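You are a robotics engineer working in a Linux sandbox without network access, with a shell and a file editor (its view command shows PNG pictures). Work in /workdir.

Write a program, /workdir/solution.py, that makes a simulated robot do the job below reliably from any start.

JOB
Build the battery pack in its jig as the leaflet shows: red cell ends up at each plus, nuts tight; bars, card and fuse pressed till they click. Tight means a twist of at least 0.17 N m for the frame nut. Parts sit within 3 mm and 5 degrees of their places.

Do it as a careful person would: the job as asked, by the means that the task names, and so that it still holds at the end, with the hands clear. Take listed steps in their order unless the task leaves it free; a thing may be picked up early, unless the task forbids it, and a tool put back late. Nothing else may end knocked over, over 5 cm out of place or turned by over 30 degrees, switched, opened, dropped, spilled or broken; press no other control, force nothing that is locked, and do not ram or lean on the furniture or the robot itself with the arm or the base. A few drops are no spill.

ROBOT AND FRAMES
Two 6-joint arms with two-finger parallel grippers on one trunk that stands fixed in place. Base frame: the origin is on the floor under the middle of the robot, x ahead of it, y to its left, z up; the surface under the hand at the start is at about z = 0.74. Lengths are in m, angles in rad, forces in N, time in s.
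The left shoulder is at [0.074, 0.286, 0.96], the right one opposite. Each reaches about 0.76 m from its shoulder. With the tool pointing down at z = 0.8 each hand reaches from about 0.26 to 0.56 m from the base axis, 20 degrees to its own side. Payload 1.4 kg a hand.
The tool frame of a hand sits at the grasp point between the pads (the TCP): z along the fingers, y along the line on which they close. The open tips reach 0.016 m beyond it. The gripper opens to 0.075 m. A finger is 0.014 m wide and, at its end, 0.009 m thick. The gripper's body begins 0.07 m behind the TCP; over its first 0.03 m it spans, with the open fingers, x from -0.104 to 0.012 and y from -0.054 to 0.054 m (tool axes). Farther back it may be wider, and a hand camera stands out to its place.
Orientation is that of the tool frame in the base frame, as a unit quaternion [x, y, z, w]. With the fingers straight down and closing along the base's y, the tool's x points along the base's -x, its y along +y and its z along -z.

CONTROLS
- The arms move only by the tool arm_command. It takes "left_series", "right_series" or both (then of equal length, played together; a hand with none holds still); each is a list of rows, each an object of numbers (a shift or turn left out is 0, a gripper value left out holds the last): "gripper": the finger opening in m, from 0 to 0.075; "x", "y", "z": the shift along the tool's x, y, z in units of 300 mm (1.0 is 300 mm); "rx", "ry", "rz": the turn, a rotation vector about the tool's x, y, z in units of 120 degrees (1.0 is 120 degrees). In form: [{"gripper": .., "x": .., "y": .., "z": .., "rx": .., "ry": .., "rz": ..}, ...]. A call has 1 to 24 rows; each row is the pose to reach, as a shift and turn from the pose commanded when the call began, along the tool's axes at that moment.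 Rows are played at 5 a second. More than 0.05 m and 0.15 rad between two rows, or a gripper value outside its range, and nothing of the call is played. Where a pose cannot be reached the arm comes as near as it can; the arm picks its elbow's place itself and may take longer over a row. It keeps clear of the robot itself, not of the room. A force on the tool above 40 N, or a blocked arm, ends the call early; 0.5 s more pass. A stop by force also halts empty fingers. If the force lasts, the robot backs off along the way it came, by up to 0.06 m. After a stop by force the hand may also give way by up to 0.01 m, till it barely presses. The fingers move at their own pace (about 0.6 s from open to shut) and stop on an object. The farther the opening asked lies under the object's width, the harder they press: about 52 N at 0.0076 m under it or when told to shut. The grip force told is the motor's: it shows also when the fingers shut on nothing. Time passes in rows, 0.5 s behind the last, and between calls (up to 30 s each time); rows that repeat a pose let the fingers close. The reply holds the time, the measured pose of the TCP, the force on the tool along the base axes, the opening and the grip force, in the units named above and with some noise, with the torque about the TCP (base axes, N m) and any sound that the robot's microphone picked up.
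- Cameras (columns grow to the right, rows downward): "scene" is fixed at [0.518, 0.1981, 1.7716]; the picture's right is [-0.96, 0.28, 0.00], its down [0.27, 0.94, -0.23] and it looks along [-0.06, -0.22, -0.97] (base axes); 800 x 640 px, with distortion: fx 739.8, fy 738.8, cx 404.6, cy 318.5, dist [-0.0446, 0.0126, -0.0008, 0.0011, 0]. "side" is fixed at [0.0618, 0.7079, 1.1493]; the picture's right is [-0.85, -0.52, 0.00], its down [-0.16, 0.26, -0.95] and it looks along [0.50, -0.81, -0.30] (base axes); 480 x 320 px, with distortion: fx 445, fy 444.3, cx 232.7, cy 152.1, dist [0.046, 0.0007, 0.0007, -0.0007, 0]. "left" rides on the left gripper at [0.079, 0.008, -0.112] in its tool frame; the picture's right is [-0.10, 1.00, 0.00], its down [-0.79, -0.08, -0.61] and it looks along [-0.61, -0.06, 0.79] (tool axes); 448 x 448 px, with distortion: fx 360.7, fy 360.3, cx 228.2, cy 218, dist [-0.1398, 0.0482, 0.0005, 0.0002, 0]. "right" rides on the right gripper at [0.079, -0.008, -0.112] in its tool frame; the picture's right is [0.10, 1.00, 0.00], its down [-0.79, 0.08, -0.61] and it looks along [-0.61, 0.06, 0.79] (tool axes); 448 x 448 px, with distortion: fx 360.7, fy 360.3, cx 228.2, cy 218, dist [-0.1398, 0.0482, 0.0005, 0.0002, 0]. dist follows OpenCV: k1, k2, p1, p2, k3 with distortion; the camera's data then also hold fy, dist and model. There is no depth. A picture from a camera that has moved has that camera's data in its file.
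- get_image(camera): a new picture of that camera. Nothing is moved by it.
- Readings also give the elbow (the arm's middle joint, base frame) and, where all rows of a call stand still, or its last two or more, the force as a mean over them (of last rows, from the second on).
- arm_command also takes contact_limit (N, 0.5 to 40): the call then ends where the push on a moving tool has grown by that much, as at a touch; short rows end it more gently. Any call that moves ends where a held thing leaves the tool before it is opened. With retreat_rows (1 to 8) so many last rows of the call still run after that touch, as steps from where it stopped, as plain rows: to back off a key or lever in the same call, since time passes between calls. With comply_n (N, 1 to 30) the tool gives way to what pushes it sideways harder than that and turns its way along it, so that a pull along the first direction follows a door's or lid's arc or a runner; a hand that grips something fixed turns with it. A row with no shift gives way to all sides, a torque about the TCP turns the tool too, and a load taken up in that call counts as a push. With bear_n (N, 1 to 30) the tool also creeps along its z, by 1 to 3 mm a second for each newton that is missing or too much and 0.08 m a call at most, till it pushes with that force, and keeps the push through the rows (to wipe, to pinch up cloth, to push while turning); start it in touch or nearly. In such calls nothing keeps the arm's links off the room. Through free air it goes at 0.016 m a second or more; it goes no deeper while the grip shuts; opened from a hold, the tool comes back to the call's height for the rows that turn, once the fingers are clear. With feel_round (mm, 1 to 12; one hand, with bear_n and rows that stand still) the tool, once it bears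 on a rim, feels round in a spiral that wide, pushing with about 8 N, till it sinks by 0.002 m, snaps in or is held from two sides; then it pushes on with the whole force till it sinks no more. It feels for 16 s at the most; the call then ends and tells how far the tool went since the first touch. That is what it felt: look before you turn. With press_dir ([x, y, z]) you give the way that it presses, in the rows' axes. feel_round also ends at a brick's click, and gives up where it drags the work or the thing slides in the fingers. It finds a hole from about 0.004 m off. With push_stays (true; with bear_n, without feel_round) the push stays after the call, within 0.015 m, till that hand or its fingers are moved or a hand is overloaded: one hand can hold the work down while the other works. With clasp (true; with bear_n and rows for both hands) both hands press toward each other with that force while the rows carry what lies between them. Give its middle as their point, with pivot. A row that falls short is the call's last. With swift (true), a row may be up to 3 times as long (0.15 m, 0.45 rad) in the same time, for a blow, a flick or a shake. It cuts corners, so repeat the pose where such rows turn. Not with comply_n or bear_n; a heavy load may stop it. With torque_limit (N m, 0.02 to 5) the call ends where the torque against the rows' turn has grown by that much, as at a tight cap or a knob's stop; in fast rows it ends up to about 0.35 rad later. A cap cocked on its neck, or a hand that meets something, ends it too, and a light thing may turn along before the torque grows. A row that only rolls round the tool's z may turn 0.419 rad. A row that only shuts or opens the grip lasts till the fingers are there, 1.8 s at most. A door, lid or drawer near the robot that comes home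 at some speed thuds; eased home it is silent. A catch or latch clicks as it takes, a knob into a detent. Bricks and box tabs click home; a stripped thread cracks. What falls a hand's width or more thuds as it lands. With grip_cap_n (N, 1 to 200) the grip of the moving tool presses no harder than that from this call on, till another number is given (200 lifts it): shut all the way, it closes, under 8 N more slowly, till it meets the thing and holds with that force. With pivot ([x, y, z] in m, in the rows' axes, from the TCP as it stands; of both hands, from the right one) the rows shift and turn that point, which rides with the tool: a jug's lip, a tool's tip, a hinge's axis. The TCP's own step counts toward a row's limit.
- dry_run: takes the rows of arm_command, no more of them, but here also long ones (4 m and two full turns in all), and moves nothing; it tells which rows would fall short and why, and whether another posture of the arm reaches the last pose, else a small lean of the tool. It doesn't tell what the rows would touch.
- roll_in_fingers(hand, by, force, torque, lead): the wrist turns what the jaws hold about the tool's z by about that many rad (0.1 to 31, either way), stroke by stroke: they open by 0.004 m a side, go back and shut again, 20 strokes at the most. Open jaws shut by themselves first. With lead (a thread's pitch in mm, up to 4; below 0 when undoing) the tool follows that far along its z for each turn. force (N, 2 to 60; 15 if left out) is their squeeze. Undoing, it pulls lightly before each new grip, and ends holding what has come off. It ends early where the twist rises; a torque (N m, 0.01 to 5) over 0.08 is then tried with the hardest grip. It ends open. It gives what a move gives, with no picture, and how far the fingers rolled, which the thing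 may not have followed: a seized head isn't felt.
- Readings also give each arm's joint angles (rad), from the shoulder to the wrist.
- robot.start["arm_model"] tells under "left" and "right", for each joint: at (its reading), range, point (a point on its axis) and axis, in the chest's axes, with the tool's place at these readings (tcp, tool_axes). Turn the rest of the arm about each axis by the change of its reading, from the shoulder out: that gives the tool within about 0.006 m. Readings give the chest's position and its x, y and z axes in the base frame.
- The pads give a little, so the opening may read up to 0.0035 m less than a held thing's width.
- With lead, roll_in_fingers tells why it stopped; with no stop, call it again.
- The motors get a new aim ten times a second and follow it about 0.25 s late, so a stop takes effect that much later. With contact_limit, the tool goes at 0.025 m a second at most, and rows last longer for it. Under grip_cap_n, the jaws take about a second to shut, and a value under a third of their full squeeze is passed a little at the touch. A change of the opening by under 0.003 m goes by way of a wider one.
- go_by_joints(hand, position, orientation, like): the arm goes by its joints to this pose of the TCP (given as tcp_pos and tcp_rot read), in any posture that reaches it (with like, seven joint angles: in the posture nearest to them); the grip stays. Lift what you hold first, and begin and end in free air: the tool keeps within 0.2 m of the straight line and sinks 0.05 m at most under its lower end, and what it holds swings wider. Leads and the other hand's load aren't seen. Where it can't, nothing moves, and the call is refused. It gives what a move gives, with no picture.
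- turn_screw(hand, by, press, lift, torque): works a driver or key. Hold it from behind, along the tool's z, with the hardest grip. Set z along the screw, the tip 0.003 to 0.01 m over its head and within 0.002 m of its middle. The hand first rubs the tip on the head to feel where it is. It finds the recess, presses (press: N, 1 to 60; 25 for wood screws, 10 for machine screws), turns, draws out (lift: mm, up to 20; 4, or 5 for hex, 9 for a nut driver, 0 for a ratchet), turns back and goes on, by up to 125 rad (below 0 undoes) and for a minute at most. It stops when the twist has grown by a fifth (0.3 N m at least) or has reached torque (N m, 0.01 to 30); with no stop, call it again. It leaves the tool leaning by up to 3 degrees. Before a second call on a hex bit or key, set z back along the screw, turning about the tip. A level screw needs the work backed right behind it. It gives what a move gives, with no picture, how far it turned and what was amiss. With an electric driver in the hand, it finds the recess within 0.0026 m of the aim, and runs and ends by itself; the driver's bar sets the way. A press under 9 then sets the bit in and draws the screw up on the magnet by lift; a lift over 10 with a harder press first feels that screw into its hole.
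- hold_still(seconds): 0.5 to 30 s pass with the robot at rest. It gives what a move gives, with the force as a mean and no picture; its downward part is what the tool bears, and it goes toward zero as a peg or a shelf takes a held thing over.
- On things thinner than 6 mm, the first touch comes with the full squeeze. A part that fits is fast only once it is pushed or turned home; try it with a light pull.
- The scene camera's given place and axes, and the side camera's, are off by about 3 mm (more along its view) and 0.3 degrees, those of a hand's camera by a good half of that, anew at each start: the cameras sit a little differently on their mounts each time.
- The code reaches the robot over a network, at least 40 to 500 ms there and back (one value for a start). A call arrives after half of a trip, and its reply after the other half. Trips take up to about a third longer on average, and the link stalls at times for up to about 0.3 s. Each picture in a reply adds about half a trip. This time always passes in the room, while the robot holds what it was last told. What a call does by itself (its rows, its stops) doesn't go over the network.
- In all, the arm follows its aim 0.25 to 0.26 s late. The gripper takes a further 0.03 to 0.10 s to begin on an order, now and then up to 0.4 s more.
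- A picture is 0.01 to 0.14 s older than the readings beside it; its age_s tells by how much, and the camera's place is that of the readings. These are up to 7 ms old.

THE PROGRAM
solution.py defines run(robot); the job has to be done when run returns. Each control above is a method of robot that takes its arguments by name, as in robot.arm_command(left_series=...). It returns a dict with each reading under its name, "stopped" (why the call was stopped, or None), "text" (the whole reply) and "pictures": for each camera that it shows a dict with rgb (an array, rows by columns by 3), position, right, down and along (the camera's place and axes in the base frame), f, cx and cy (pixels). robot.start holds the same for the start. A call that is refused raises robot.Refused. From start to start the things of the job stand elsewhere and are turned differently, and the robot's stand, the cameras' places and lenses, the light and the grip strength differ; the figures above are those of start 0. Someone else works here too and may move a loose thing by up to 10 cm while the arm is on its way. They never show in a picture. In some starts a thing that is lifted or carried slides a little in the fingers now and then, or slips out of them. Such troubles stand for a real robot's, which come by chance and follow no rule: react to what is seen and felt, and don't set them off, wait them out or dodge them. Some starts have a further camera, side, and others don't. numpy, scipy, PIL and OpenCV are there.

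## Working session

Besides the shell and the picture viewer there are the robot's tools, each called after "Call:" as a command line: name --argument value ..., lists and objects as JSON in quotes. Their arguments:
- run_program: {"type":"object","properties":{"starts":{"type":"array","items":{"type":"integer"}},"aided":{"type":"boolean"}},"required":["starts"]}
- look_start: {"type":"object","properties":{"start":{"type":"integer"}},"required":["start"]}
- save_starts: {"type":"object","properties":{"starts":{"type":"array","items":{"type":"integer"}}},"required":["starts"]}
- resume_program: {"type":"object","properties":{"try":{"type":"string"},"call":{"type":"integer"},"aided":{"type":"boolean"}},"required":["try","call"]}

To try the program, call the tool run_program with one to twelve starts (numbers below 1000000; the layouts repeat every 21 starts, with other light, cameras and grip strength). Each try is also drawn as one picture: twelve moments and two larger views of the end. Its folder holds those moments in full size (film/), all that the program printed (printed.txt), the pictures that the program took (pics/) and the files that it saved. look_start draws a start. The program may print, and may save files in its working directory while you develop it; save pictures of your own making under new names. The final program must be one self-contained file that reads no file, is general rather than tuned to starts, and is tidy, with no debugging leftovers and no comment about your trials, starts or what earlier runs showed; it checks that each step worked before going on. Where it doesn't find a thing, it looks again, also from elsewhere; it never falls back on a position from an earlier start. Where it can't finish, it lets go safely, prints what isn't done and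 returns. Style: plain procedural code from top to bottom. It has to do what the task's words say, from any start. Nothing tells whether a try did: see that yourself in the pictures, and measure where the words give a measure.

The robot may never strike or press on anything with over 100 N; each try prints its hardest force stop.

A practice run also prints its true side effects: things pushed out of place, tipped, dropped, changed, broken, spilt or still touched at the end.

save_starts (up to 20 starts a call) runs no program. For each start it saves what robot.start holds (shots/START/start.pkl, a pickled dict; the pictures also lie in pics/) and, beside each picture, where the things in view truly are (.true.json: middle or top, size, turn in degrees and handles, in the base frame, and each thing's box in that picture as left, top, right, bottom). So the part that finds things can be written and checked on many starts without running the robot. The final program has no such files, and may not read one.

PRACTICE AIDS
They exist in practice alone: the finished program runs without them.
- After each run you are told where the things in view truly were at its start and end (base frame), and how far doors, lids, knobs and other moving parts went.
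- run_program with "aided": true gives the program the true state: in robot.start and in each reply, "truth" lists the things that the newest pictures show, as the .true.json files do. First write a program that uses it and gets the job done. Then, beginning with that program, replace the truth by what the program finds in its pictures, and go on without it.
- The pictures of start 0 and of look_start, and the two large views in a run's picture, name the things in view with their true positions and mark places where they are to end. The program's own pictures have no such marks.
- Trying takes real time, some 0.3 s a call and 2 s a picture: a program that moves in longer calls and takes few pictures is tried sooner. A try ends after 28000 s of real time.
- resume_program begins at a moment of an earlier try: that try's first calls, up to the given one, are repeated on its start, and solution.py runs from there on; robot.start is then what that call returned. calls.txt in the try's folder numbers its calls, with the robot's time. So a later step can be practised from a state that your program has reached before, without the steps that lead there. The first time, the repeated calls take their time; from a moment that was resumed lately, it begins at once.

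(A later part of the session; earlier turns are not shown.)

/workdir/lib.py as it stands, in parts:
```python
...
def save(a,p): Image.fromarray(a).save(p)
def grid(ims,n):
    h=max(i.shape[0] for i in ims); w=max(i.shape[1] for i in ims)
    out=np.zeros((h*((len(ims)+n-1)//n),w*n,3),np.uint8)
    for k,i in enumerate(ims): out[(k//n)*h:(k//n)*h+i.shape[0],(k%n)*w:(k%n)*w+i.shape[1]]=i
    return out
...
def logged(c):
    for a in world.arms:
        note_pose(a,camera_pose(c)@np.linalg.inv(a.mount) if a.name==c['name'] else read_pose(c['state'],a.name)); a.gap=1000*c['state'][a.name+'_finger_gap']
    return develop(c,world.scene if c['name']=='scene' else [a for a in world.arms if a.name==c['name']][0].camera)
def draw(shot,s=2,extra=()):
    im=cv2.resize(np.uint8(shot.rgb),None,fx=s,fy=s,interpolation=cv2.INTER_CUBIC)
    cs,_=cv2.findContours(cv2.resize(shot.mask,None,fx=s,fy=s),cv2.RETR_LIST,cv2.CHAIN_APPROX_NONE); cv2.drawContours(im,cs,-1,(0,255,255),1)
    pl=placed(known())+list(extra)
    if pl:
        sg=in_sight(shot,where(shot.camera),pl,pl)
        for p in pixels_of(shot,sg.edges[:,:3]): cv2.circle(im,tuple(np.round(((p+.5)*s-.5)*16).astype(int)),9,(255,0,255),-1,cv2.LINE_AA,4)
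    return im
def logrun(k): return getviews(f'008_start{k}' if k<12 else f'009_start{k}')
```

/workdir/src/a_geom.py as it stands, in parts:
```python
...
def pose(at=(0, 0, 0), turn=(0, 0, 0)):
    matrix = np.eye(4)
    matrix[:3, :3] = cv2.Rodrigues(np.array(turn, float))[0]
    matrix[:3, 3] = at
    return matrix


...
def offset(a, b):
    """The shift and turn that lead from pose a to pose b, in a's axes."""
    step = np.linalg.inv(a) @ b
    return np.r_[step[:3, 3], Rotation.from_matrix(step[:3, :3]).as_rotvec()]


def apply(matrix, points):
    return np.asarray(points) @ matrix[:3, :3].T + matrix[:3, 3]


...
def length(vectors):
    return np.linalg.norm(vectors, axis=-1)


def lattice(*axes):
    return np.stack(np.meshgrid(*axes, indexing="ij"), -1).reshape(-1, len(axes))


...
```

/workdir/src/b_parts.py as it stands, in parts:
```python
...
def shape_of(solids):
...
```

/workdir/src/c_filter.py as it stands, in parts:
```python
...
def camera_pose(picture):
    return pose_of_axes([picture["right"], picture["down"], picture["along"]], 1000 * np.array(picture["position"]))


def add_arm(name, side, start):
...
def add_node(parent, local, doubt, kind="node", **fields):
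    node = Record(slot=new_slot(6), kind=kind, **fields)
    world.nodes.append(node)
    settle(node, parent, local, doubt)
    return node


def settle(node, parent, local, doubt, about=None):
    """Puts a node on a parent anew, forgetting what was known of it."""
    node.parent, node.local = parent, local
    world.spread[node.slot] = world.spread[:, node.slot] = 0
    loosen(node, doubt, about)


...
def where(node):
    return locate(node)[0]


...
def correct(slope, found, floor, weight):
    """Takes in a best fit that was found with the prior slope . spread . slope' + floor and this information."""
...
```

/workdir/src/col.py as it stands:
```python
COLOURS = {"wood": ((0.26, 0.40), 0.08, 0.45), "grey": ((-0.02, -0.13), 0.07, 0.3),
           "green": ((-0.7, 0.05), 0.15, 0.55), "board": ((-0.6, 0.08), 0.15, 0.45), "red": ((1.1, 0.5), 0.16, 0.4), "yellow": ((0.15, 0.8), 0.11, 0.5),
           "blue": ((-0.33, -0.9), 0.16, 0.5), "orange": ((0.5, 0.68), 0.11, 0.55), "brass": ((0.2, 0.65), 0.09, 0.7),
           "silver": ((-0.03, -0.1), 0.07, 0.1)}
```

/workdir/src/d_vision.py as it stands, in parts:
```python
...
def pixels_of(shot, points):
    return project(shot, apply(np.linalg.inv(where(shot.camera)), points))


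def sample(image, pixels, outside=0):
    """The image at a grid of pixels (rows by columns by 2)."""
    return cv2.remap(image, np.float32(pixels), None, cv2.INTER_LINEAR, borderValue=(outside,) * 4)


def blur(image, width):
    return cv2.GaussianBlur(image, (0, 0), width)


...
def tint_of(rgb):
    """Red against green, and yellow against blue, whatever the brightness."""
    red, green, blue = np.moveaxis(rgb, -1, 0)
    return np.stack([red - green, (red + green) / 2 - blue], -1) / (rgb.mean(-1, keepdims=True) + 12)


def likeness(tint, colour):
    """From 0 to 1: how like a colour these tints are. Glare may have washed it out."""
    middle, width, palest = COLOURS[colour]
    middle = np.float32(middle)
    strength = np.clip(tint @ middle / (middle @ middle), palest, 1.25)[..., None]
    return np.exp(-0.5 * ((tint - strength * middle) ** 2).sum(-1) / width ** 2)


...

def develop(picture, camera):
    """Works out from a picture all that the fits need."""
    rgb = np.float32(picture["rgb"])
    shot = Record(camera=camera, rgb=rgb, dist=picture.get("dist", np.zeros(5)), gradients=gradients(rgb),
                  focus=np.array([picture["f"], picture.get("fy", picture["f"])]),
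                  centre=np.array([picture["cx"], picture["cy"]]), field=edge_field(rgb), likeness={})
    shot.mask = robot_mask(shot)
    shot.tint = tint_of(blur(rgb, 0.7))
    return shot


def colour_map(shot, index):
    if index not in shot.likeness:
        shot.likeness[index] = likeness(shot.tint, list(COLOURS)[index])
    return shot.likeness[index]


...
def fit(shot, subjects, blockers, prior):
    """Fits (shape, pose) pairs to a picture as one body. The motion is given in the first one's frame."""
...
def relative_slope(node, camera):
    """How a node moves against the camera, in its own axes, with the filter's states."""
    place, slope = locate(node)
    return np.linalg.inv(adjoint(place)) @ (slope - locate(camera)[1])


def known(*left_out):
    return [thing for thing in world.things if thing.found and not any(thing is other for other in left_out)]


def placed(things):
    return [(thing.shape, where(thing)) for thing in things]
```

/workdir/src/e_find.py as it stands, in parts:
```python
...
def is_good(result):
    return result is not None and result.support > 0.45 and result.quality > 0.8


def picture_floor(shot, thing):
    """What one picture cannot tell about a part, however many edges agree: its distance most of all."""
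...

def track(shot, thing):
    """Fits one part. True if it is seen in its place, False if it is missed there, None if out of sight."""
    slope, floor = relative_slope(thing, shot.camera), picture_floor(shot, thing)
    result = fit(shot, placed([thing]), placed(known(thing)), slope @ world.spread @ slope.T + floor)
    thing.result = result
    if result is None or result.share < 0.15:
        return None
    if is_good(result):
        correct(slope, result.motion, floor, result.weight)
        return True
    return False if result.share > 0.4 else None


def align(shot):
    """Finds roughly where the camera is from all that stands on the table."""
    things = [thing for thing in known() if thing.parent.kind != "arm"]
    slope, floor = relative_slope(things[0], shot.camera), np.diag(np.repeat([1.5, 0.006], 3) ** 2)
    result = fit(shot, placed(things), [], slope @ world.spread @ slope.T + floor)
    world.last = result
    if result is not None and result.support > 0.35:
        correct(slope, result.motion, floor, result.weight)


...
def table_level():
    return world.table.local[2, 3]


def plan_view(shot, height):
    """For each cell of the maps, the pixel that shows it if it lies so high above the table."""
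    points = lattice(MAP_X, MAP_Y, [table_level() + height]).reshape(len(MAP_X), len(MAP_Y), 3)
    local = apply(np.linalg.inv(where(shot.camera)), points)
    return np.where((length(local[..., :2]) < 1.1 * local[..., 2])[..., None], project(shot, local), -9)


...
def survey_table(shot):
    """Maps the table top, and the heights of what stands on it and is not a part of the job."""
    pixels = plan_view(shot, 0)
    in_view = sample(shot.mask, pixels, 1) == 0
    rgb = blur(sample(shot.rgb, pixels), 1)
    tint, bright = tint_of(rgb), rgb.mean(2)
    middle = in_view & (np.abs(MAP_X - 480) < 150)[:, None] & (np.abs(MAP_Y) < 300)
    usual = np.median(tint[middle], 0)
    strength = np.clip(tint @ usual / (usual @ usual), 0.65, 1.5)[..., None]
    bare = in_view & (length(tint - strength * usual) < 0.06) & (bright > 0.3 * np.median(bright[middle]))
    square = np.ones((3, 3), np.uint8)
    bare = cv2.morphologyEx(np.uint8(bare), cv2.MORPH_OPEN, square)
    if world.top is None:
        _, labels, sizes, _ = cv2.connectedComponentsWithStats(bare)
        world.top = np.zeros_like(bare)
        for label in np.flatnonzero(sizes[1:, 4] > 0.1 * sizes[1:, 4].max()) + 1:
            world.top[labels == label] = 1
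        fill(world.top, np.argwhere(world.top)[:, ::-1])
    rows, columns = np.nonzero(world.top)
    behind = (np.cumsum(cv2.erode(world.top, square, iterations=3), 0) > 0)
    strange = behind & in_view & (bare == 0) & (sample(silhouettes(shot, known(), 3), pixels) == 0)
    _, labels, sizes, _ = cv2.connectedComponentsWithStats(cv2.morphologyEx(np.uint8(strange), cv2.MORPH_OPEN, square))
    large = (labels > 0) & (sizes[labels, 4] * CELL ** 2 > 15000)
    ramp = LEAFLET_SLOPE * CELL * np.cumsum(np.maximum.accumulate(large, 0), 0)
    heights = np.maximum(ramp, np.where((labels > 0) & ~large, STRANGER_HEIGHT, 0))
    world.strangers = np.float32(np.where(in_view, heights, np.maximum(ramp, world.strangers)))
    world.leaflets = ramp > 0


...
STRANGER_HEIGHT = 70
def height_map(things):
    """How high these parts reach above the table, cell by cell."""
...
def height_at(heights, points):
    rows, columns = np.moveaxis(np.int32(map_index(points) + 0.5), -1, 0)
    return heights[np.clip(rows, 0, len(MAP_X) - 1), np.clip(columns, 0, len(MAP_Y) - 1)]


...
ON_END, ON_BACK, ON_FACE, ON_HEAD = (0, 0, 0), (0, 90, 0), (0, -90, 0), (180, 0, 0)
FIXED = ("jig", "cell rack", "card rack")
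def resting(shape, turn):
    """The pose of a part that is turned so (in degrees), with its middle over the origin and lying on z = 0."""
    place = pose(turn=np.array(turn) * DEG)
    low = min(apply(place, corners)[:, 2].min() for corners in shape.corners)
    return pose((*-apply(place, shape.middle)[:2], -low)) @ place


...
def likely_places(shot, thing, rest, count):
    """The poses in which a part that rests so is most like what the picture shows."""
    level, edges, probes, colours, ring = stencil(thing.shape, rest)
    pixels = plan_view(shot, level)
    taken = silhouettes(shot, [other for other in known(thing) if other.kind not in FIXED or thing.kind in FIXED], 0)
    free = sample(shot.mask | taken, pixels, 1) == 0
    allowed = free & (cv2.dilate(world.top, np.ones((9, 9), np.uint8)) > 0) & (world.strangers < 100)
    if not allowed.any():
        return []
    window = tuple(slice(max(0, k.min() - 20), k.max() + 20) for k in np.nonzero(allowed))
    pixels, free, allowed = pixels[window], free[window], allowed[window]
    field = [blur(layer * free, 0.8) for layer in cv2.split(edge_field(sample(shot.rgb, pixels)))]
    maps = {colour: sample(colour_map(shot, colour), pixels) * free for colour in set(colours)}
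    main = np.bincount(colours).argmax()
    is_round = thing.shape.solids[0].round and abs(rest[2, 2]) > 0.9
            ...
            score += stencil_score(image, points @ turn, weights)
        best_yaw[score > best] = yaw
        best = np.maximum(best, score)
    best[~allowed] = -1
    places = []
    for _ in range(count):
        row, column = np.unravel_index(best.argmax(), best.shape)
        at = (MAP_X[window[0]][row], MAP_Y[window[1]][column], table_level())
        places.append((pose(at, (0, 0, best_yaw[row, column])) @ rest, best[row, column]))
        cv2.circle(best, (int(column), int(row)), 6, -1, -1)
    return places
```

View /workdir/v/a.png

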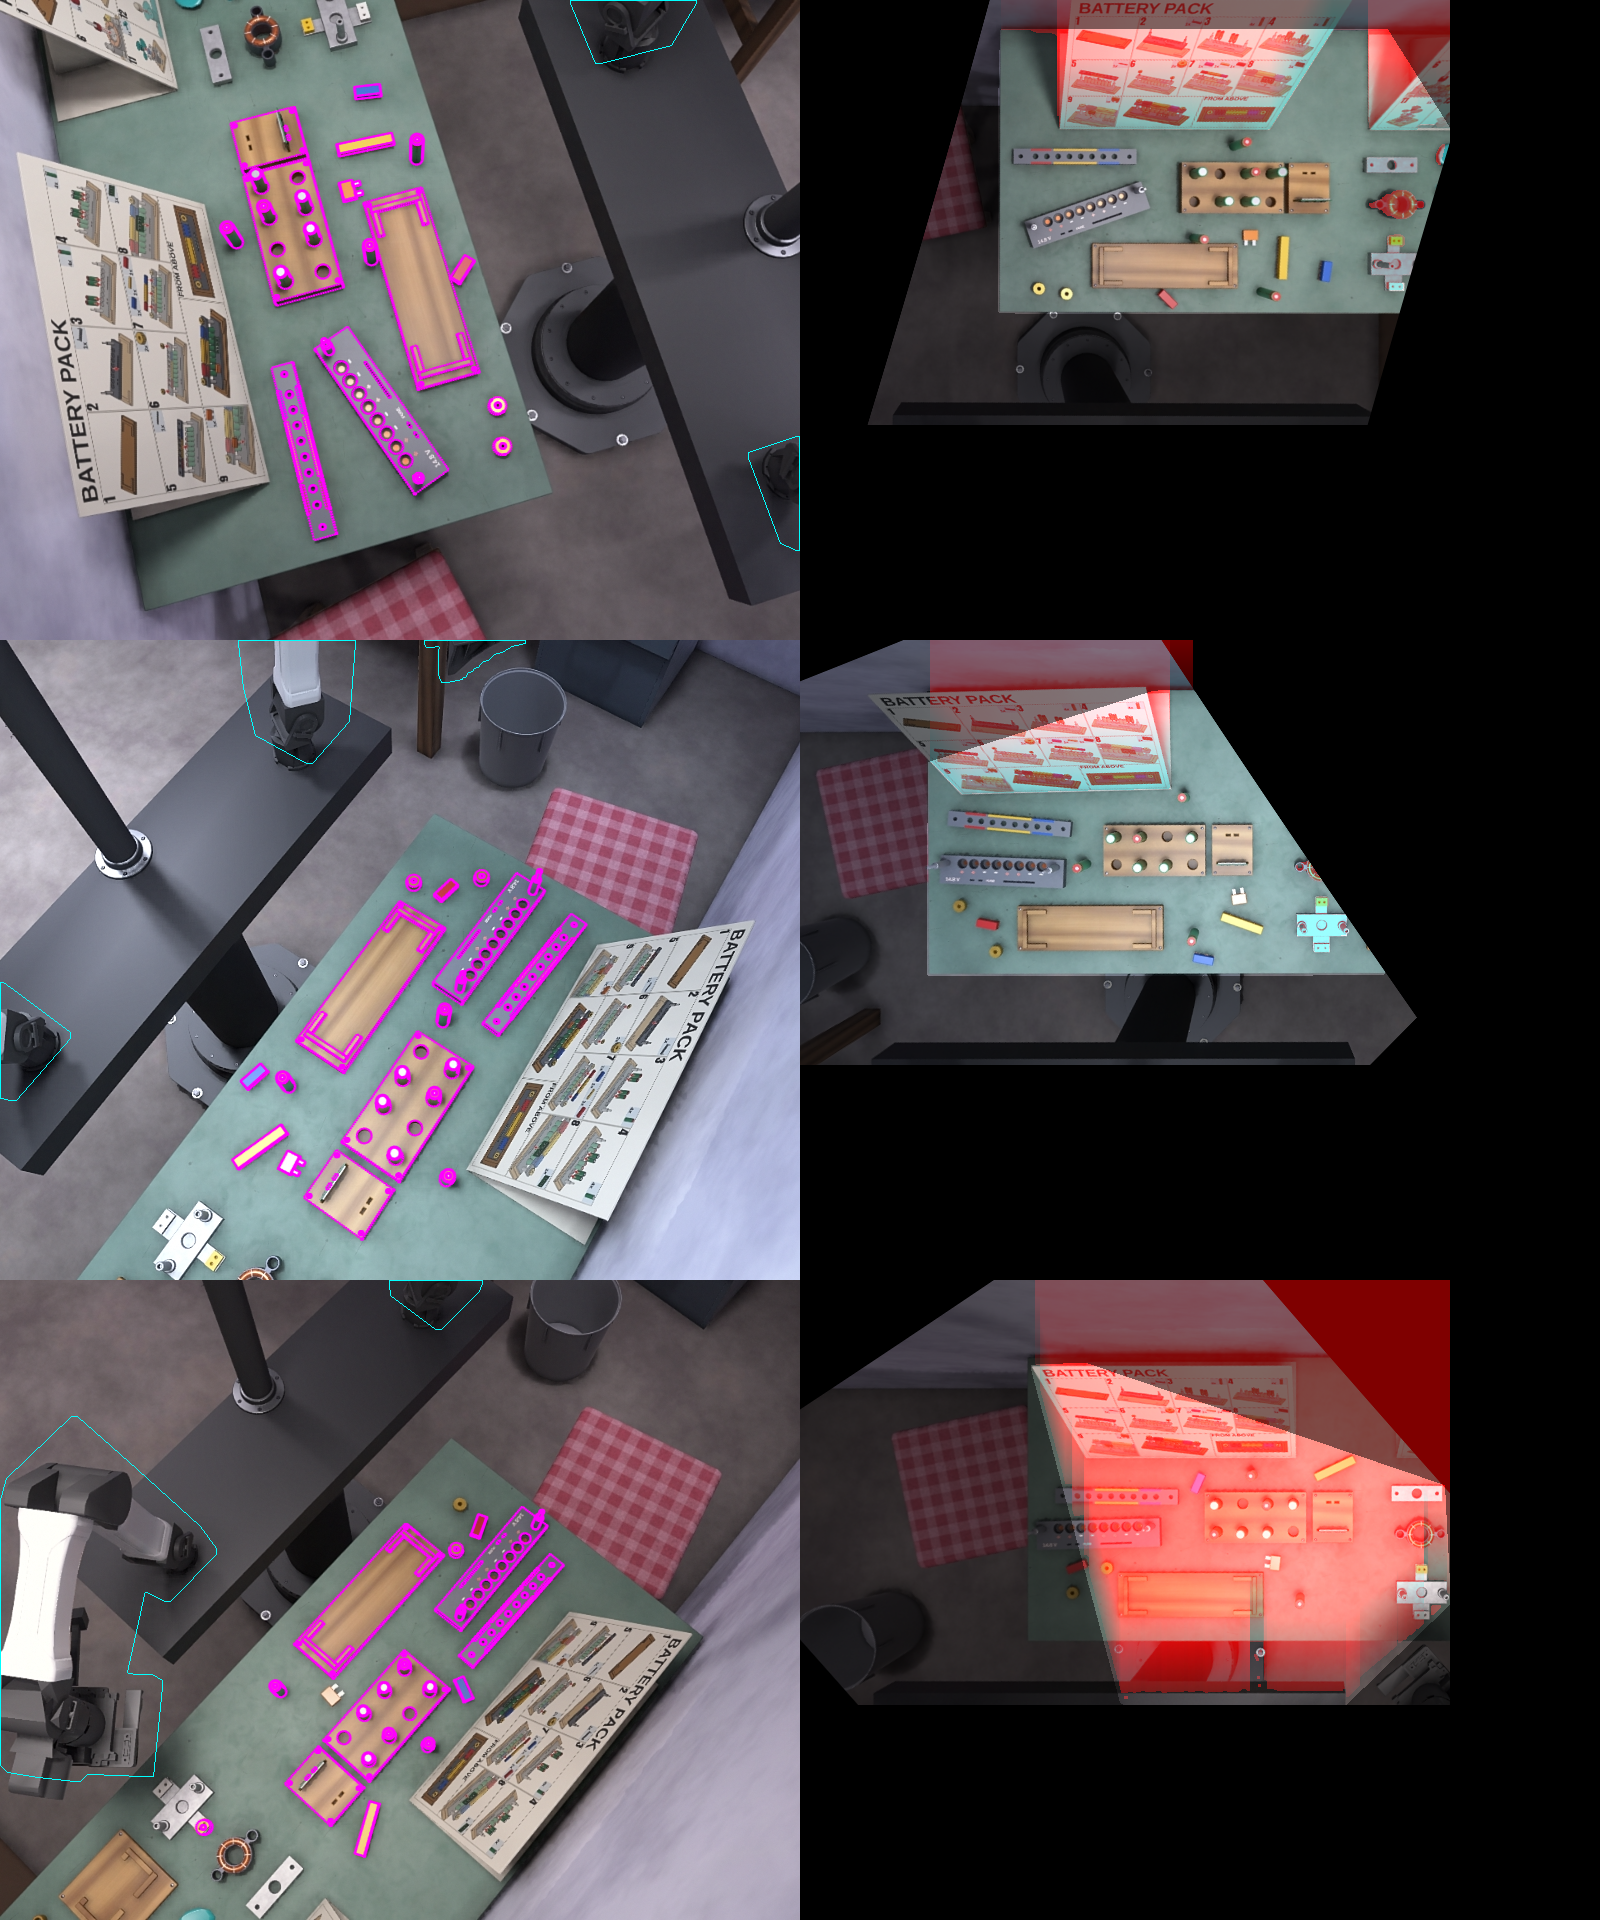

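```bash
cd /workdir; export OMP_NUM_THREADS=1; cat > t3.py <<'EOF'
from lib import *
ims=[];O=[]
for k in range(20):
    V,s=logrun(k)
    world.__dict__.update(state=np.zeros(STATES),spread=np.zeros((STATES,STATES)),used=0,nodes=[],things=[],top=None,strangers=0)
    world.table=add_node(None,pose((0,0,740)),[0,0,10,0,0,0])
    world.scene=add_node(None,camera_pose(s['pictures']['scene']),[3,3,5,.005,.005,.005])
    world.arms=[add_arm('left',1,s),add_arm('right',-1,s)]
    shot=logged(V[0]); px=plan_view(shot,0); rgb=blur(sample(shot.rgb,px),1); t=tint_of(rgb); iv=sample(shot.mask,px,1)==0
    O.append((rgb,iv))
    mid=iv&(np.abs(MAP_X - 480) < 150)[:, None] & (np.abs(MAP_Y) < 300); u=np.median(t[mid],0)
    print(k,u,np.percentile(t[mid][:,0],[5,15,30,50]),np.median(rgb[mid].mean(1)))
    o=np.dstack([128+t[...,0]*500,128+t[...,1]*500,rgb.mean(2)*0+128]).clip(0,255).astype(np.uint8)
    ims.append(cv2.resize(o[::-1,::-1],None,fx=.7,fy=.7,interpolation=cv2.INTER_AREA))
save(grid(ims,4),'v/a.png'); pickle.dump(O,open('v/orth.pkl','wb'))
EOF
python t3.py
```

```text
0 [-0.09 -0.02] [-0.14 -0.13 -0.12 -0.09] 123.886566
1 [-0.12  0.03] [-0.16 -0.15 -0.14 -0.12] 139.8228
2 [-0.16 -0.09] [-0.21 -0.2  -0.18 -0.16] 148.92865
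3 [-0.07 -0.03] [-0.16 -0.15 -0.13 -0.07] 127.16687
4 [-0.09  0.04] [-0.12 -0.11 -0.1  -0.09] 163.5835
5 [-0.11 -0.01] [-0.17 -0.16 -0.15 -0.11] 121.87264
6 [-0.04  0.06] [-0.1  -0.09 -0.09 -0.04] 117.383965
7 [-0.09  0.04] [-0.14 -0.13 -0.12 -0.09] 143.91313
8 [0.01 0.03] [-0.13 -0.12 -0.11  0.01] 105.047
9 [-0.15 -0.06] [-0.19 -0.18 -0.17 -0.15] 124.75376
10 [-0.12 -0.03] [-0.16 -0.16 -0.15 -0.12] 98.06653
11 [-0.13 -0.02] [-0.16 -0.15 -0.15 -0.13] 98.25179
12 [-0.05 -0.09] [-0.18 -0.17 -0.16 -0.05] 124.211845
13 [0.07 0.06] [-0.09 -0.08 -0.07  0.07] 125.814476
14 [-0.03 -0.03] [-0.15 -0.15 -0.14 -0.03] 139.1773
15 [-0.08  0.01] [-0.12 -0.11 -0.11 -0.08] 129.4716
16 [-0.09  0.  ] [-0.14 -0.13 -0.11 -0.09] 128.71967
17 [-0.1  -0.04] [-0.15 -0.15 -0.13 -0.1 ] 136.69826
18 [-0.12 -0.01] [-0.16 -0.15 -0.13 -0.12] 152.67854
19 [-0.1  -0.06] [-0.18 -0.17 -0.15 -0.1 ] 155.27467
```

View /workdir/v/a.png

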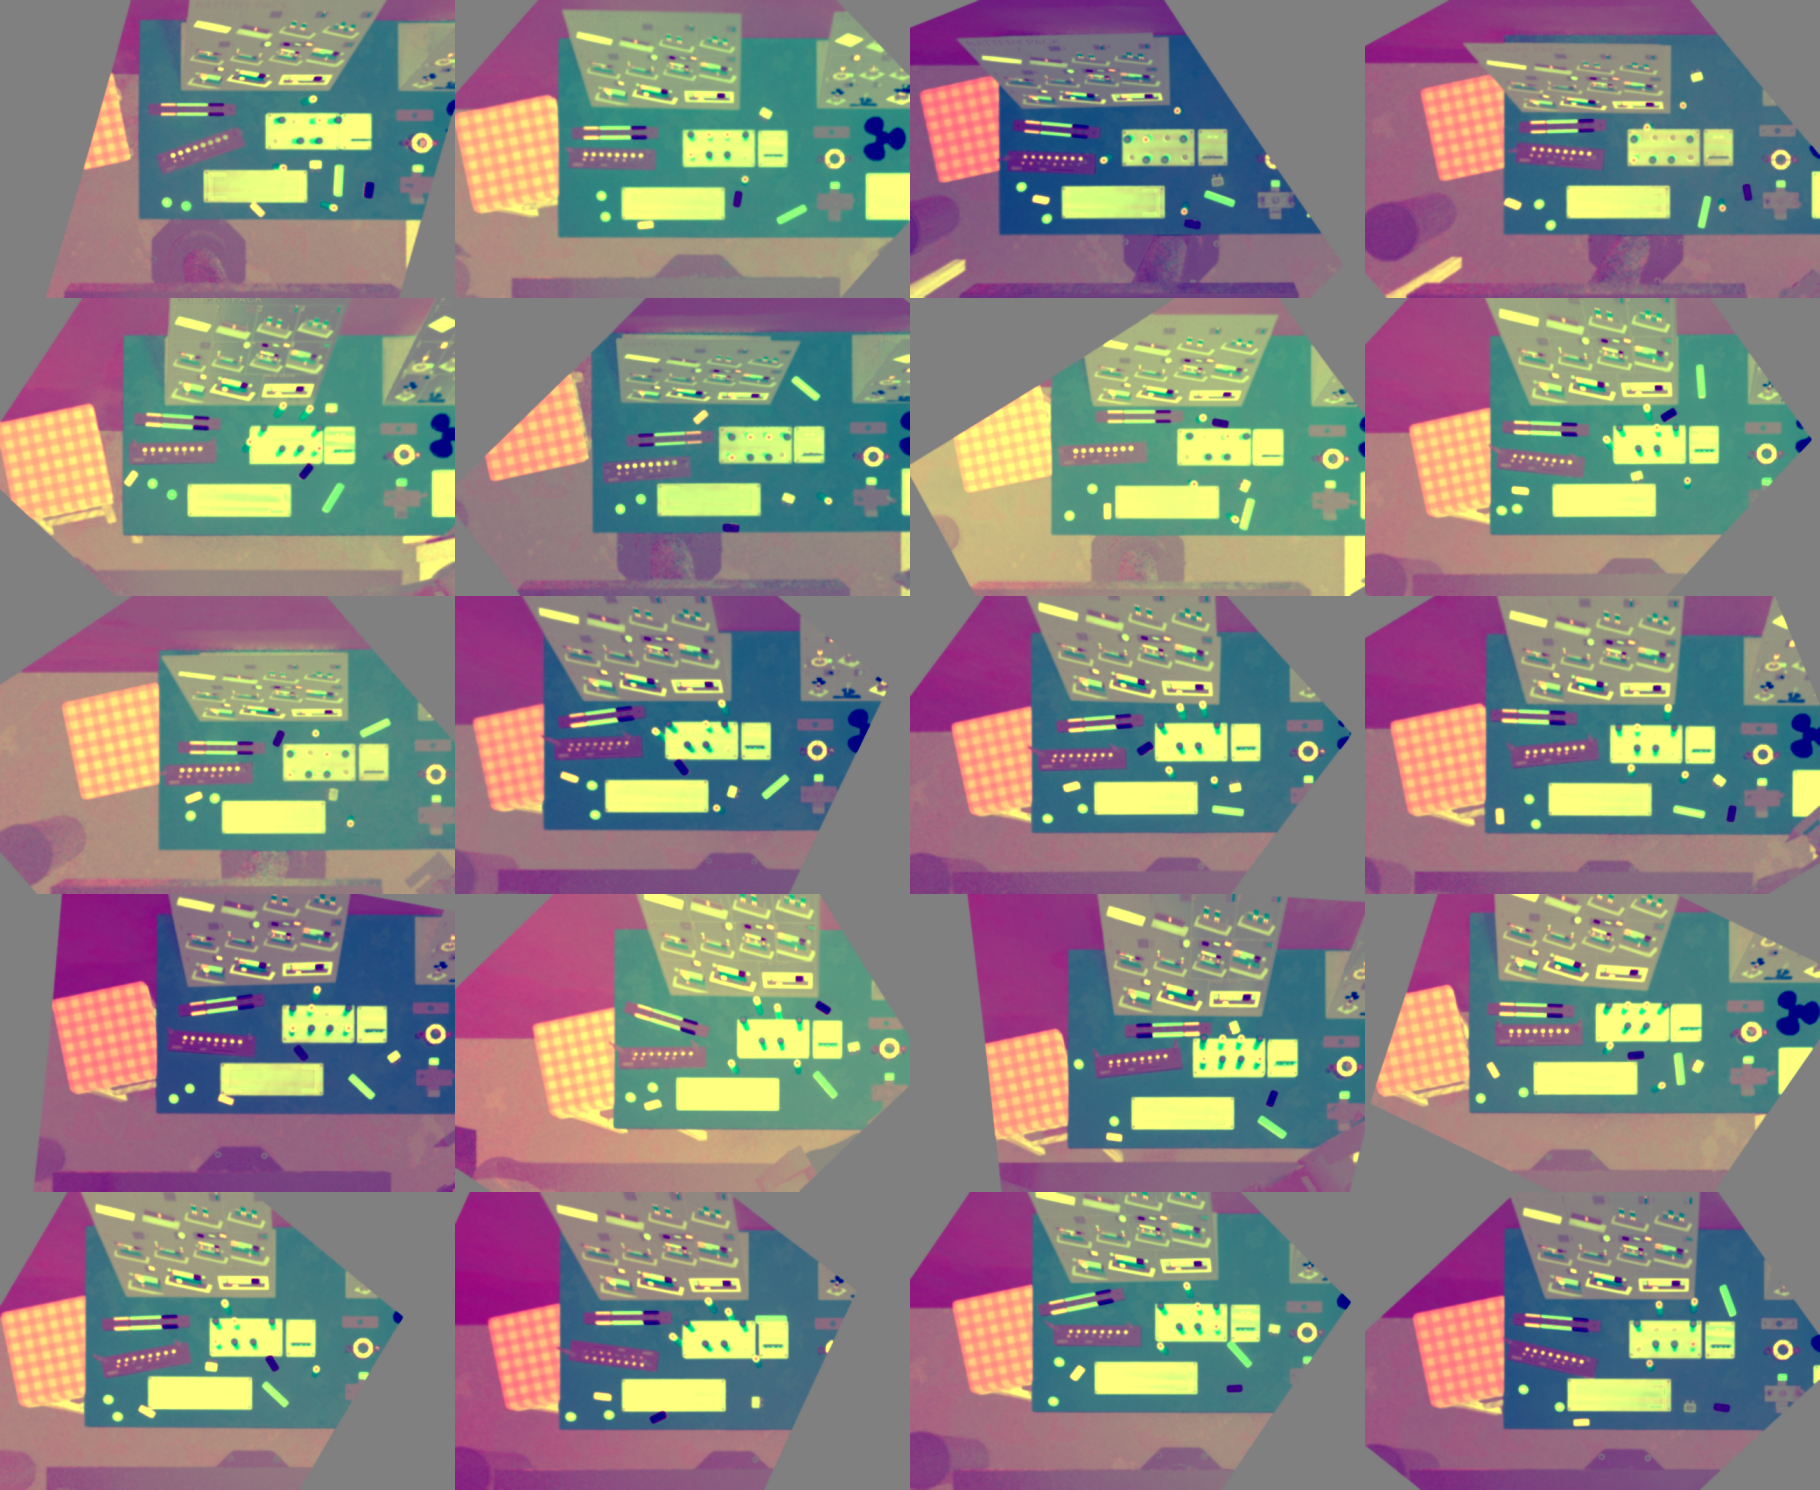

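```bash
cd /workdir/src && python - <<'EOF'
s=open('d_vision.py').read()
s=s.replace('''    shot.tint = tint_of(blur(rgb, 0.7))
    return shot
''','''    if camera.balance is None:
        camera.balance = white_balance(shot)
    shot.tint = tint_of(blur(rgb, 0.7) * camera.balance)
    shot.glare = blur(np.float32(np.sort(rgb, 2)[..., 1] > 235), 0.7)
    return shot
''')
s=s.replace('''def develop(''','''def white_balance(shot):
    """The gains that give the table, which is the greenest of the wide surfaces, its usual colour."""
    pixels = pixels_of(shot, lattice(np.arange(330, 630, 5), np.arange(-300, 300, 5), [table_level()]))[None]
    colours = sample(blur(shot.rgb, 1), pixels)[sample(shot.mask, pixels, 1) == 0]
    redness = tint_of(colours)[:, 0]
    gains = TABLE_RGB / np.median(colours[redness <= np.percentile(redness, 30)], 0)
    return np.float32(gains / gains.mean())


def develop(''')
s=s.replace("shot.likeness[index] = likeness(shot.tint, list(COLOURS)[index])","shot.likeness[index] = np.maximum(likeness(shot.tint, list(COLOURS)[index]), 0.5 * shot.glare)")
open('d_vision.py','w').write(s)
s=open('e_find.py').read()
a=s.index("    rgb = blur(sample(shot.rgb, pixels), 1)"); b=s.index("    square = np.ones")
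s=s[:a]+'''    bare = in_view & (length(blur(sample(shot.tint, pixels), 1) - tint_of(TABLE_RGB)) < 0.075)
'''+s[b:]
s=s.replace("    rows, columns = np.nonzero(world.top)\n","").replace("    world.leaflets = ramp > 0\n","")
s=s.replace("(world.strangers < 100)","(world.strangers < STRANGER_HEIGHT + 10)")
s+='''
def homes_of(thing):
    """The places in the racks where such a part may stand."""
    if thing.kind.endswith("cell"):
        return [("cell rack", pose((x, y, 4.6))) for x, y in RACK_HOLES]
    return {"card": [("card rack", pose((-23, 0, 4), (0, 0, turn))) for turn in (0, np.pi)],
            "fuse": [("card rack", pose((29.2, 0, 5.7)))]}.get(thing.kind, [])


def first(kind):
    return next(thing for thing in world.things if thing.kind == kind)


def guesses(shot, thing, turns):
    """Where a part may be, as (parent, pose on it, doubt, head start)."""
    for kind, local in homes_of(thing):
        rack = first(kind)
        if rack.found and all(length(offset(where(rack) @ local, where(other))[:3]) > 8 for other in known(thing, rack)):
            yield rack, local, [0.8, 0.8, 0.3, 0.02, 0.02, 0.02], 0.15
    ground, eye = height_map([other for other in known() if other.kind in FIXED]), where(shot.camera)[:3, 3]
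    for turn in turns:
        for place, level in likely_places(shot, thing, resting(thing.shape, turn), 5):
            height = float(height_at(ground, apply(place, thing.shape.middle)))
            ray = eye - place[:3, 3] - (0, 0, level)
            yield (world.table, np.linalg.inv(where(world.table)) @ pose(ray * height / ray[2]) @ place,
                   [2, 2, 0.05, 0.001, 0.001, 0.1], -0.1 * (height > 0))


def search(shot, thing, turns):
    """Looks for a part all over a picture, in each of these ways of resting."""
    thing.found, results = False, []
    for parent, local, doubt, head_start in guesses(shot, thing, turns):
        settle(thing, parent, local, doubt)
        result = fit_part(shot, thing)
        if is_good(result) and result.share > 0.25:
            results.append((result.quality + head_start, parent, local, doubt, result))
    world.last = sorted(results, key=lambda entry: -entry[0])
    if results:
        settle(thing, *max(results, key=lambda entry: entry[0])[1:4])
        thing.found = bool(track(shot, thing))
    return thing.found

'''
s=s.replace("places.append((pose(at, (0, 0, best_yaw[row, column])) @ rest, best[row, column]))","places.append((pose(at, (0, 0, best_yaw[row, column])) @ rest, level))")
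a=s.index("def track("); b=s.index("def align(")
s=s[:a]+'''def fit_part(shot, thing):
    slope, floor = relative_slope(thing, shot.camera), picture_floor(shot, thing)
    result = fit(shot, placed([thing]), placed(known(thing)), slope @ world.spread @ slope.T + floor)
    if result is not None:
        result.slope, result.floor = slope, floor
    return result


def track(shot, thing):
    """Fits one part. True if it is seen in its place, False if it is missed there, None if out of sight."""
    result = thing.result = fit_part(shot, thing)
    if result is None or result.share < 0.15:
        return None
    if is_good(result):
        correct(result.slope, result.motion, result.floor, result.weight)
        return True
    return False if result.share > 0.4 else None


'''+s[b:]
open('e_find.py','w').write(s)
EOF
echo 'TABLE_RGB = np.float32([108, 125, 118])' >> col.py
cat > /workdir/t2.py <<'EOF'
from lib import *
SH={k:shape_of(v) for k,v in SOLIDS.items()}
kinds=['jig','cell rack','card rack','holder','frame']+['plus cell']*4+['minus cell']*4+['card','yellow bar','blue bar','red bar','nut','nut','fuse']
ims=[]
for k in map(int,sys.argv[2:]):
    V,s=logrun(k)
    world.__dict__.update(state=np.zeros(STATES),spread=np.zeros((STATES,STATES)),used=0,nodes=[],things=[],top=None,strangers=0)
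    world.table=add_node(None,pose((0,0,740)),[0,0,10,0,0,0])
    world.scene=add_node(None,camera_pose(s['pictures']['scene']),[3,3,5,.005,.005,.005],balance=None)
    world.arms=[add_arm('left',1,s),add_arm('right',-1,s)]
    for a in world.arms: a.camera.balance=None
    world.things=[add_node(world.table,np.eye(4),np.zeros(6),kind=kind,shape=SH[kind],found=False) for kind in kinds]
    shot=logged(V[0]); survey_table(shot); world.strangers*=0; t=time.time(); out=[]
    for i,th in enumerate(world.things):
        ok=search(shot,th,[] if th.kind=='card' else [ON_BACK if th.kind=='fuse' else ON_END]); L=world.last
        nxt=[r for r in L[1:] if length((where(r[1])@r[2])[:2,3]-where(th)[:2,3])>15]
        if not ok: out.append(th.kind+' MISSING')
        elif i+1==len(kinds) or kinds[i+1]!=th.kind: out.append(f"{th.kind[:6]} {L[0][4].support:.2f}/{L[0][4].colour:.2f}"+(f"({nxt[0][4].support:.2f}/{nxt[0][4].colour:.2f})" if nxt else ''))
    print(k,f'{time.time()-t:.0f}s',' '.join(out),flush=True)
    survey_table(shot)
    o=np.uint8(sample(draw(shot,1),plan_view(shot,0))); o[world.strangers>0,1]//=2; o[world.top==0]//=2
    save(o[::-1,::-1][50:380,100:].copy(),f'v/det{k}.png')
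    pickle.dump(world.__dict__,open(f'v/w{k}.pkl','wb'))
EOF
cd /workdir; export OMP_NUM_THREADS=1; python t2.py a $(seq 0 9) > v/o1.txt & python t2.py b $(seq 10 19) > v/o2.txt; wait; cat v/o1.txt v/o2.txt; python -c "
from lib import *
save(grid([np.array(Image.open(f'v/det{k}.png')) for k in range(20)],4),'v/a.png')"
```

```text
0 16s jig 0.83/0.94(0.82/0.94) cell r 0.85/0.89(0.62/0.85) card r 0.91/0.81(0.56/0.64) holder 0.92/0.97(0.67/0.87) frame 0.91/0.88(0.81/0.59) plus c 0.89/0.45 minus  0.62/0.47 card MISSING yellow 0.70/0.78 blue b 0.77/0.93 red ba 0.68/0.99(0.83/0.28) nut 0.83/0.37(0.53/0.57) fuse 0.87/0.86(0.55/0.96)
1 19s jig 0.83/0.91(0.83/0.91) cell r 0.86/0.85(0.64/0.82) card r 0.88/0.88(0.64/0.93) holder 0.89/0.86(0.69/0.81) frame 0.88/0.86(0.77/0.56) plus cell MISSING minus  0.68/0.46(0.62/0.42) card MISSING yellow 0.97/0.96 blue b 0.68/0.92(0.91/0.00) red ba 0.91/0.98(0.63/0.53) nut 0.87/0.84(0.51/0.67) fuse 0.76/0.87
2 18s jig 0.93/0.87(0.86/0.87) cell r 0.87/0.86(0.57/0.78) card r 0.95/0.86(0.73/0.74) holder 0.85/0.89(0.60/0.81) frame 0.98/0.76(0.86/0.55) plus c 0.90/0.44(0.68/0.26) minus  0.58/0.50(0.71/0.28) card 0.94/0.00 yellow 0.75/0.94(0.45/0.67) blue b 0.87/0.96(0.92/0.00) red ba 0.92/0.99(0.66/0.39) nut 0.80/0.64(0.57/0.73) fuse 0.83/0.42
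3 16s jig 0.93/0.87(0.92/0.87) cell r 0.89/0.86(0.63/0.83) card r 0.99/0.85(0.57/0.77) holder 0.90/0.87(0.64/0.79) frame 0.98/0.85(0.87/0.56) plus c 0.60/0.44(0.70/0.21) minus  0.72/0.46(0.65/0.31) card 0.85/0.16 yellow 0.92/0.96(0.62/0.72) blue b 0.78/0.91(0.89/0.00) red ba 0.89/0.99(0.80/0.32) nut 0.93/0.73(0.82/0.04) fuse 0.88/0.75(0.46/0.78)
4 17s jig 0.88/0.95(0.86/0.95) cell r 0.83/0.90(0.58/0.87) card r 0.92/0.85(0.51/0.94) holder 0.93/0.95(0.68/0.87) frame 0.96/0.92(0.87/0.64) plus c 0.76/0.34(0.74/0.30) minus  0.61/0.59 card 0.97/0.39 yellow 0.70/0.57(0.60/0.36) blue b 0.83/0.94(0.90/0.00) red ba 0.90/0.99(0.61/0.39) nut 0.87/0.41 fuse 0.79/0.61(0.53/0.53)
5 17s jig 0.91/0.95(0.90/0.95) cell r 0.89/0.89(0.60/0.88) card r 0.93/0.92(0.69/0.88) holder 0.94/0.94(0.67/0.87) frame 0.97/0.79(0.89/0.53) plus c 0.70/0.43(0.72/0.23) minus  0.65/0.49(0.60/0.55) card 0.83/0.16 yellow 0.70/0.76(0.73/0.21) blue b 0.83/0.91(0.83/0.18) red ba 0.71/0.96(0.72/0.84) nut 0.91/0.92(0.57/0.71) fuse 0.84/0.83(0.56/0.57)
6 16s jig 0.87/0.95(0.79/0.95) cell r 0.80/0.91(0.55/0.89) card r 0.96/0.91 holder 0.96/0.94(0.70/0.86) frame 0.91/0.89(0.82/0.60) plus c 0.74/0.42 minus  0.49/0.55 card 0.63/0.34 yellow 0.73/0.93 blue b 0.65/0.97 red ba 0.75/0.98(0.61/0.87) nut 0.85/0.93 fuse 0.85/0.88(0.56/0.94)
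7 15s jig 0.91/0.91(0.89/0.90) cell r 0.89/0.88(0.63/0.81) card r 0.97/0.86(0.48/0.67) holder 0.93/0.86(0.69/0.77) frame 0.94/0.81(0.82/0.50) plus c 0.90/0.40(0.67/0.36) minus  0.62/0.55(0.53/0.46) card 0.67/0.43 yellow 0.93/0.93(0.56/0.62) blue b 0.93/1.00(0.76/0.19) red ba 0.79/0.96(0.60/0.54) nut 0.83/0.65(0.64/0.27) fuse 0.91/0.91(0.57/0.65)
8 14s jig 0.92/0.91(0.89/0.91) cell r 0.90/0.91(0.65/0.87) card r 0.97/0.90(0.62/0.80) holder 0.89/0.89(0.71/0.82) frame 0.96/0.86(0.87/0.57) plus c 0.58/0.44 minus  0.67/0.41(0.71/0.44) card 0.92/0.00 yellow 0.98/0.91 blue b 0.73/0.96(0.91/0.00) red ba 0.91/0.98(0.66/0.45) nut 0.95/0.82(0.52/0.66) fuse 0.80/0.43(0.52/0.52)
9 18s jig 0.90/0.86(0.79/0.86) cell r 0.90/0.85(0.61/0.77) card r 0.81/0.81(0.49/0.66) holder 0.93/0.81(0.65/0.78) frame 0.89/0.74(0.77/0.53) plus c 0.98/0.46(0.78/0.26) minus  0.76/0.49 card MISSING yellow 0.93/0.78(0.55/0.56) blue b 0.90/0.98(0.92/0.00) red ba 0.93/0.97(0.60/0.58) nut 0.85/0.61(0.54/0.74) fuse 0.78/0.74(0.48/0.56)
10 17s jig 0.89/0.85(0.87/0.85) cell r 0.91/0.83(0.66/0.76) card r 0.97/0.80(0.55/0.80) holder 0.91/0.84(0.65/0.77) frame 0.97/0.77(0.84/0.52) plus c 0.95/0.45(0.72/0.25) minus  0.64/0.50 card MISSING yellow 0.92/0.63(0.59/0.46) blue b 0.92/0.99(0.95/0.00) red ba 0.94/0.98(0.67/0.58) nut 0.89/0.61 fuse 0.90/0.67(0.54/0.46)
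11 17s jig 0.85/0.87(0.83/0.88) cell r 0.88/0.82(0.64/0.79) card r 0.87/0.84(0.48/0.88) holder 0.92/0.86(0.65/0.79) frame 0.93/0.83(0.82/0.54) plus c 0.94/0.43(0.71/0.15) minus  0.75/0.46(0.61/0.51) card 0.99/0.28 yellow 0.82/0.62(0.76/0.18) blue b 0.83/0.97(0.94/0.00) red ba 0.93/0.99(0.59/0.56) nut 0.94/0.75(0.47/0.72) fuse 0.62/0.99(0.88/0.78)
12 17s jig 0.84/0.91(0.67/0.90) cell r 0.86/0.80(0.59/0.82) card r 0.95/0.88(0.56/0.85) holder 0.93/0.89(0.68/0.83) frame 0.97/0.84(0.86/0.55) plus c 0.93/0.44 minus  0.66/0.51(0.60/0.54) card 0.96/0.37 yellow 0.97/0.76(0.74/0.20) blue b 0.85/0.98 red ba 0.72/0.98(0.58/0.85) nut 0.91/0.85(0.61/0.72) fuse 0.88/0.81(0.60/0.57)
13 15s jig 0.94/0.93(0.93/0.92) cell r 0.90/0.90(0.60/0.81) card r 0.95/0.85(0.49/0.63) holder 0.93/0.85(0.64/0.80) frame 0.96/0.86(0.83/0.61) plus c 0.88/0.53(0.69/0.24) minus  0.66/0.50(0.52/0.48) card 0.73/0.44 yellow 0.95/0.81(0.78/0.68) blue b 0.91/0.92(0.93/0.00) red ba 0.93/0.98(0.64/0.53) nut 0.83/0.73(0.67/0.25) fuse 0.90/0.85(0.60/0.59)
14 15s jig 0.92/0.91(0.92/0.91) cell r 0.82/0.80(0.51/0.80) card r 0.95/0.85(0.53/0.66) holder 0.94/0.90(0.67/0.83) frame 0.97/0.84(0.86/0.57) plus c 0.85/0.52(0.74/0.35) minus  0.67/0.59(0.61/0.56) card 0.82/0.44 yellow 0.78/0.86 blue b 0.84/0.99(0.95/0.00) red ba 0.96/0.99(0.55/0.83) nut 0.87/0.73(0.61/0.40) fuse 0.87/0.75(0.58/0.49)
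15 16s jig 0.89/0.95(0.89/0.96) cell r 0.80/0.87(0.55/0.86) card r 0.89/0.89(0.64/0.84) holder 0.93/0.94(0.66/0.86) frame 0.97/0.90(0.86/0.60) plus c 0.84/0.44(0.70/0.22) minus  0.67/0.50(0.56/0.57) card MISSING yellow 0.68/0.99 blue b 0.85/0.99(0.93/0.00) red ba 0.93/0.99(0.71/0.84) nut 0.87/0.96(0.49/0.56) fuse 0.82/0.88(0.53/0.59)
16 19s jig 0.86/0.88(0.79/0.87) cell r 0.88/0.82(0.62/0.77) card r 0.95/0.84(0.50/0.69) holder 0.93/0.87(0.65/0.78) frame 0.91/0.82(0.78/0.53) plus c 0.96/0.45 minus  0.64/0.50(0.59/0.42) card MISSING yellow 0.96/0.95(0.59/0.66) blue b 0.71/0.97(0.95/0.00) red ba 0.95/0.99(0.84/0.12) nut 0.87/0.62 fuse 0.53/0.99(0.75/0.80)
17 13s jig 0.88/0.90(0.86/0.90) cell r 0.88/0.88(0.61/0.79) card r 0.88/0.84(0.51/0.71) holder 0.92/0.86(0.65/0.83) frame 0.93/0.77(0.80/0.56) plus c 0.92/0.44(0.67/0.26) minus  0.71/0.50 card MISSING yellow 0.94/0.96(0.55/0.70) blue b 0.87/0.99(0.94/0.00) red ba 0.94/0.96(0.60/0.60) nut 0.92/0.67 fuse 0.83/0.82(0.50/0.67)
18 15s jig 0.91/0.94(0.88/0.94) cell r 0.82/0.89(0.54/0.84) card r 0.91/0.85(0.47/0.69) holder 0.94/0.91(0.66/0.82) frame 0.96/0.87(0.84/0.54) plus c 0.92/0.43(0.66/0.35) minus  0.64/0.58(0.54/0.46) card MISSING yellow 0.96/0.84(0.70/0.75) blue b 0.90/0.83(0.96/0.00) red ba 0.96/0.92(0.62/0.53) nut 0.85/0.75 fuse 0.93/0.83(0.57/0.58)
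19 15s jig 0.90/0.90(0.88/0.89) cell r 0.90/0.85(0.63/0.78) card r 0.85/0.83(0.57/0.68) holder 0.94/0.90(0.70/0.83) frame 0.97/0.89(0.84/0.58) plus c 0.95/0.43(0.69/0.34) minus  0.80/0.35(0.61/0.55) card 0.70/0.36 yellow 0.95/0.90(0.91/0.35) blue b 0.71/0.50(0.93/0.00) red ba 0.93/0.99(0.72/0.55) nut 0.92/0.80 fuse 0.87/0.47(0.59/0.41)
```

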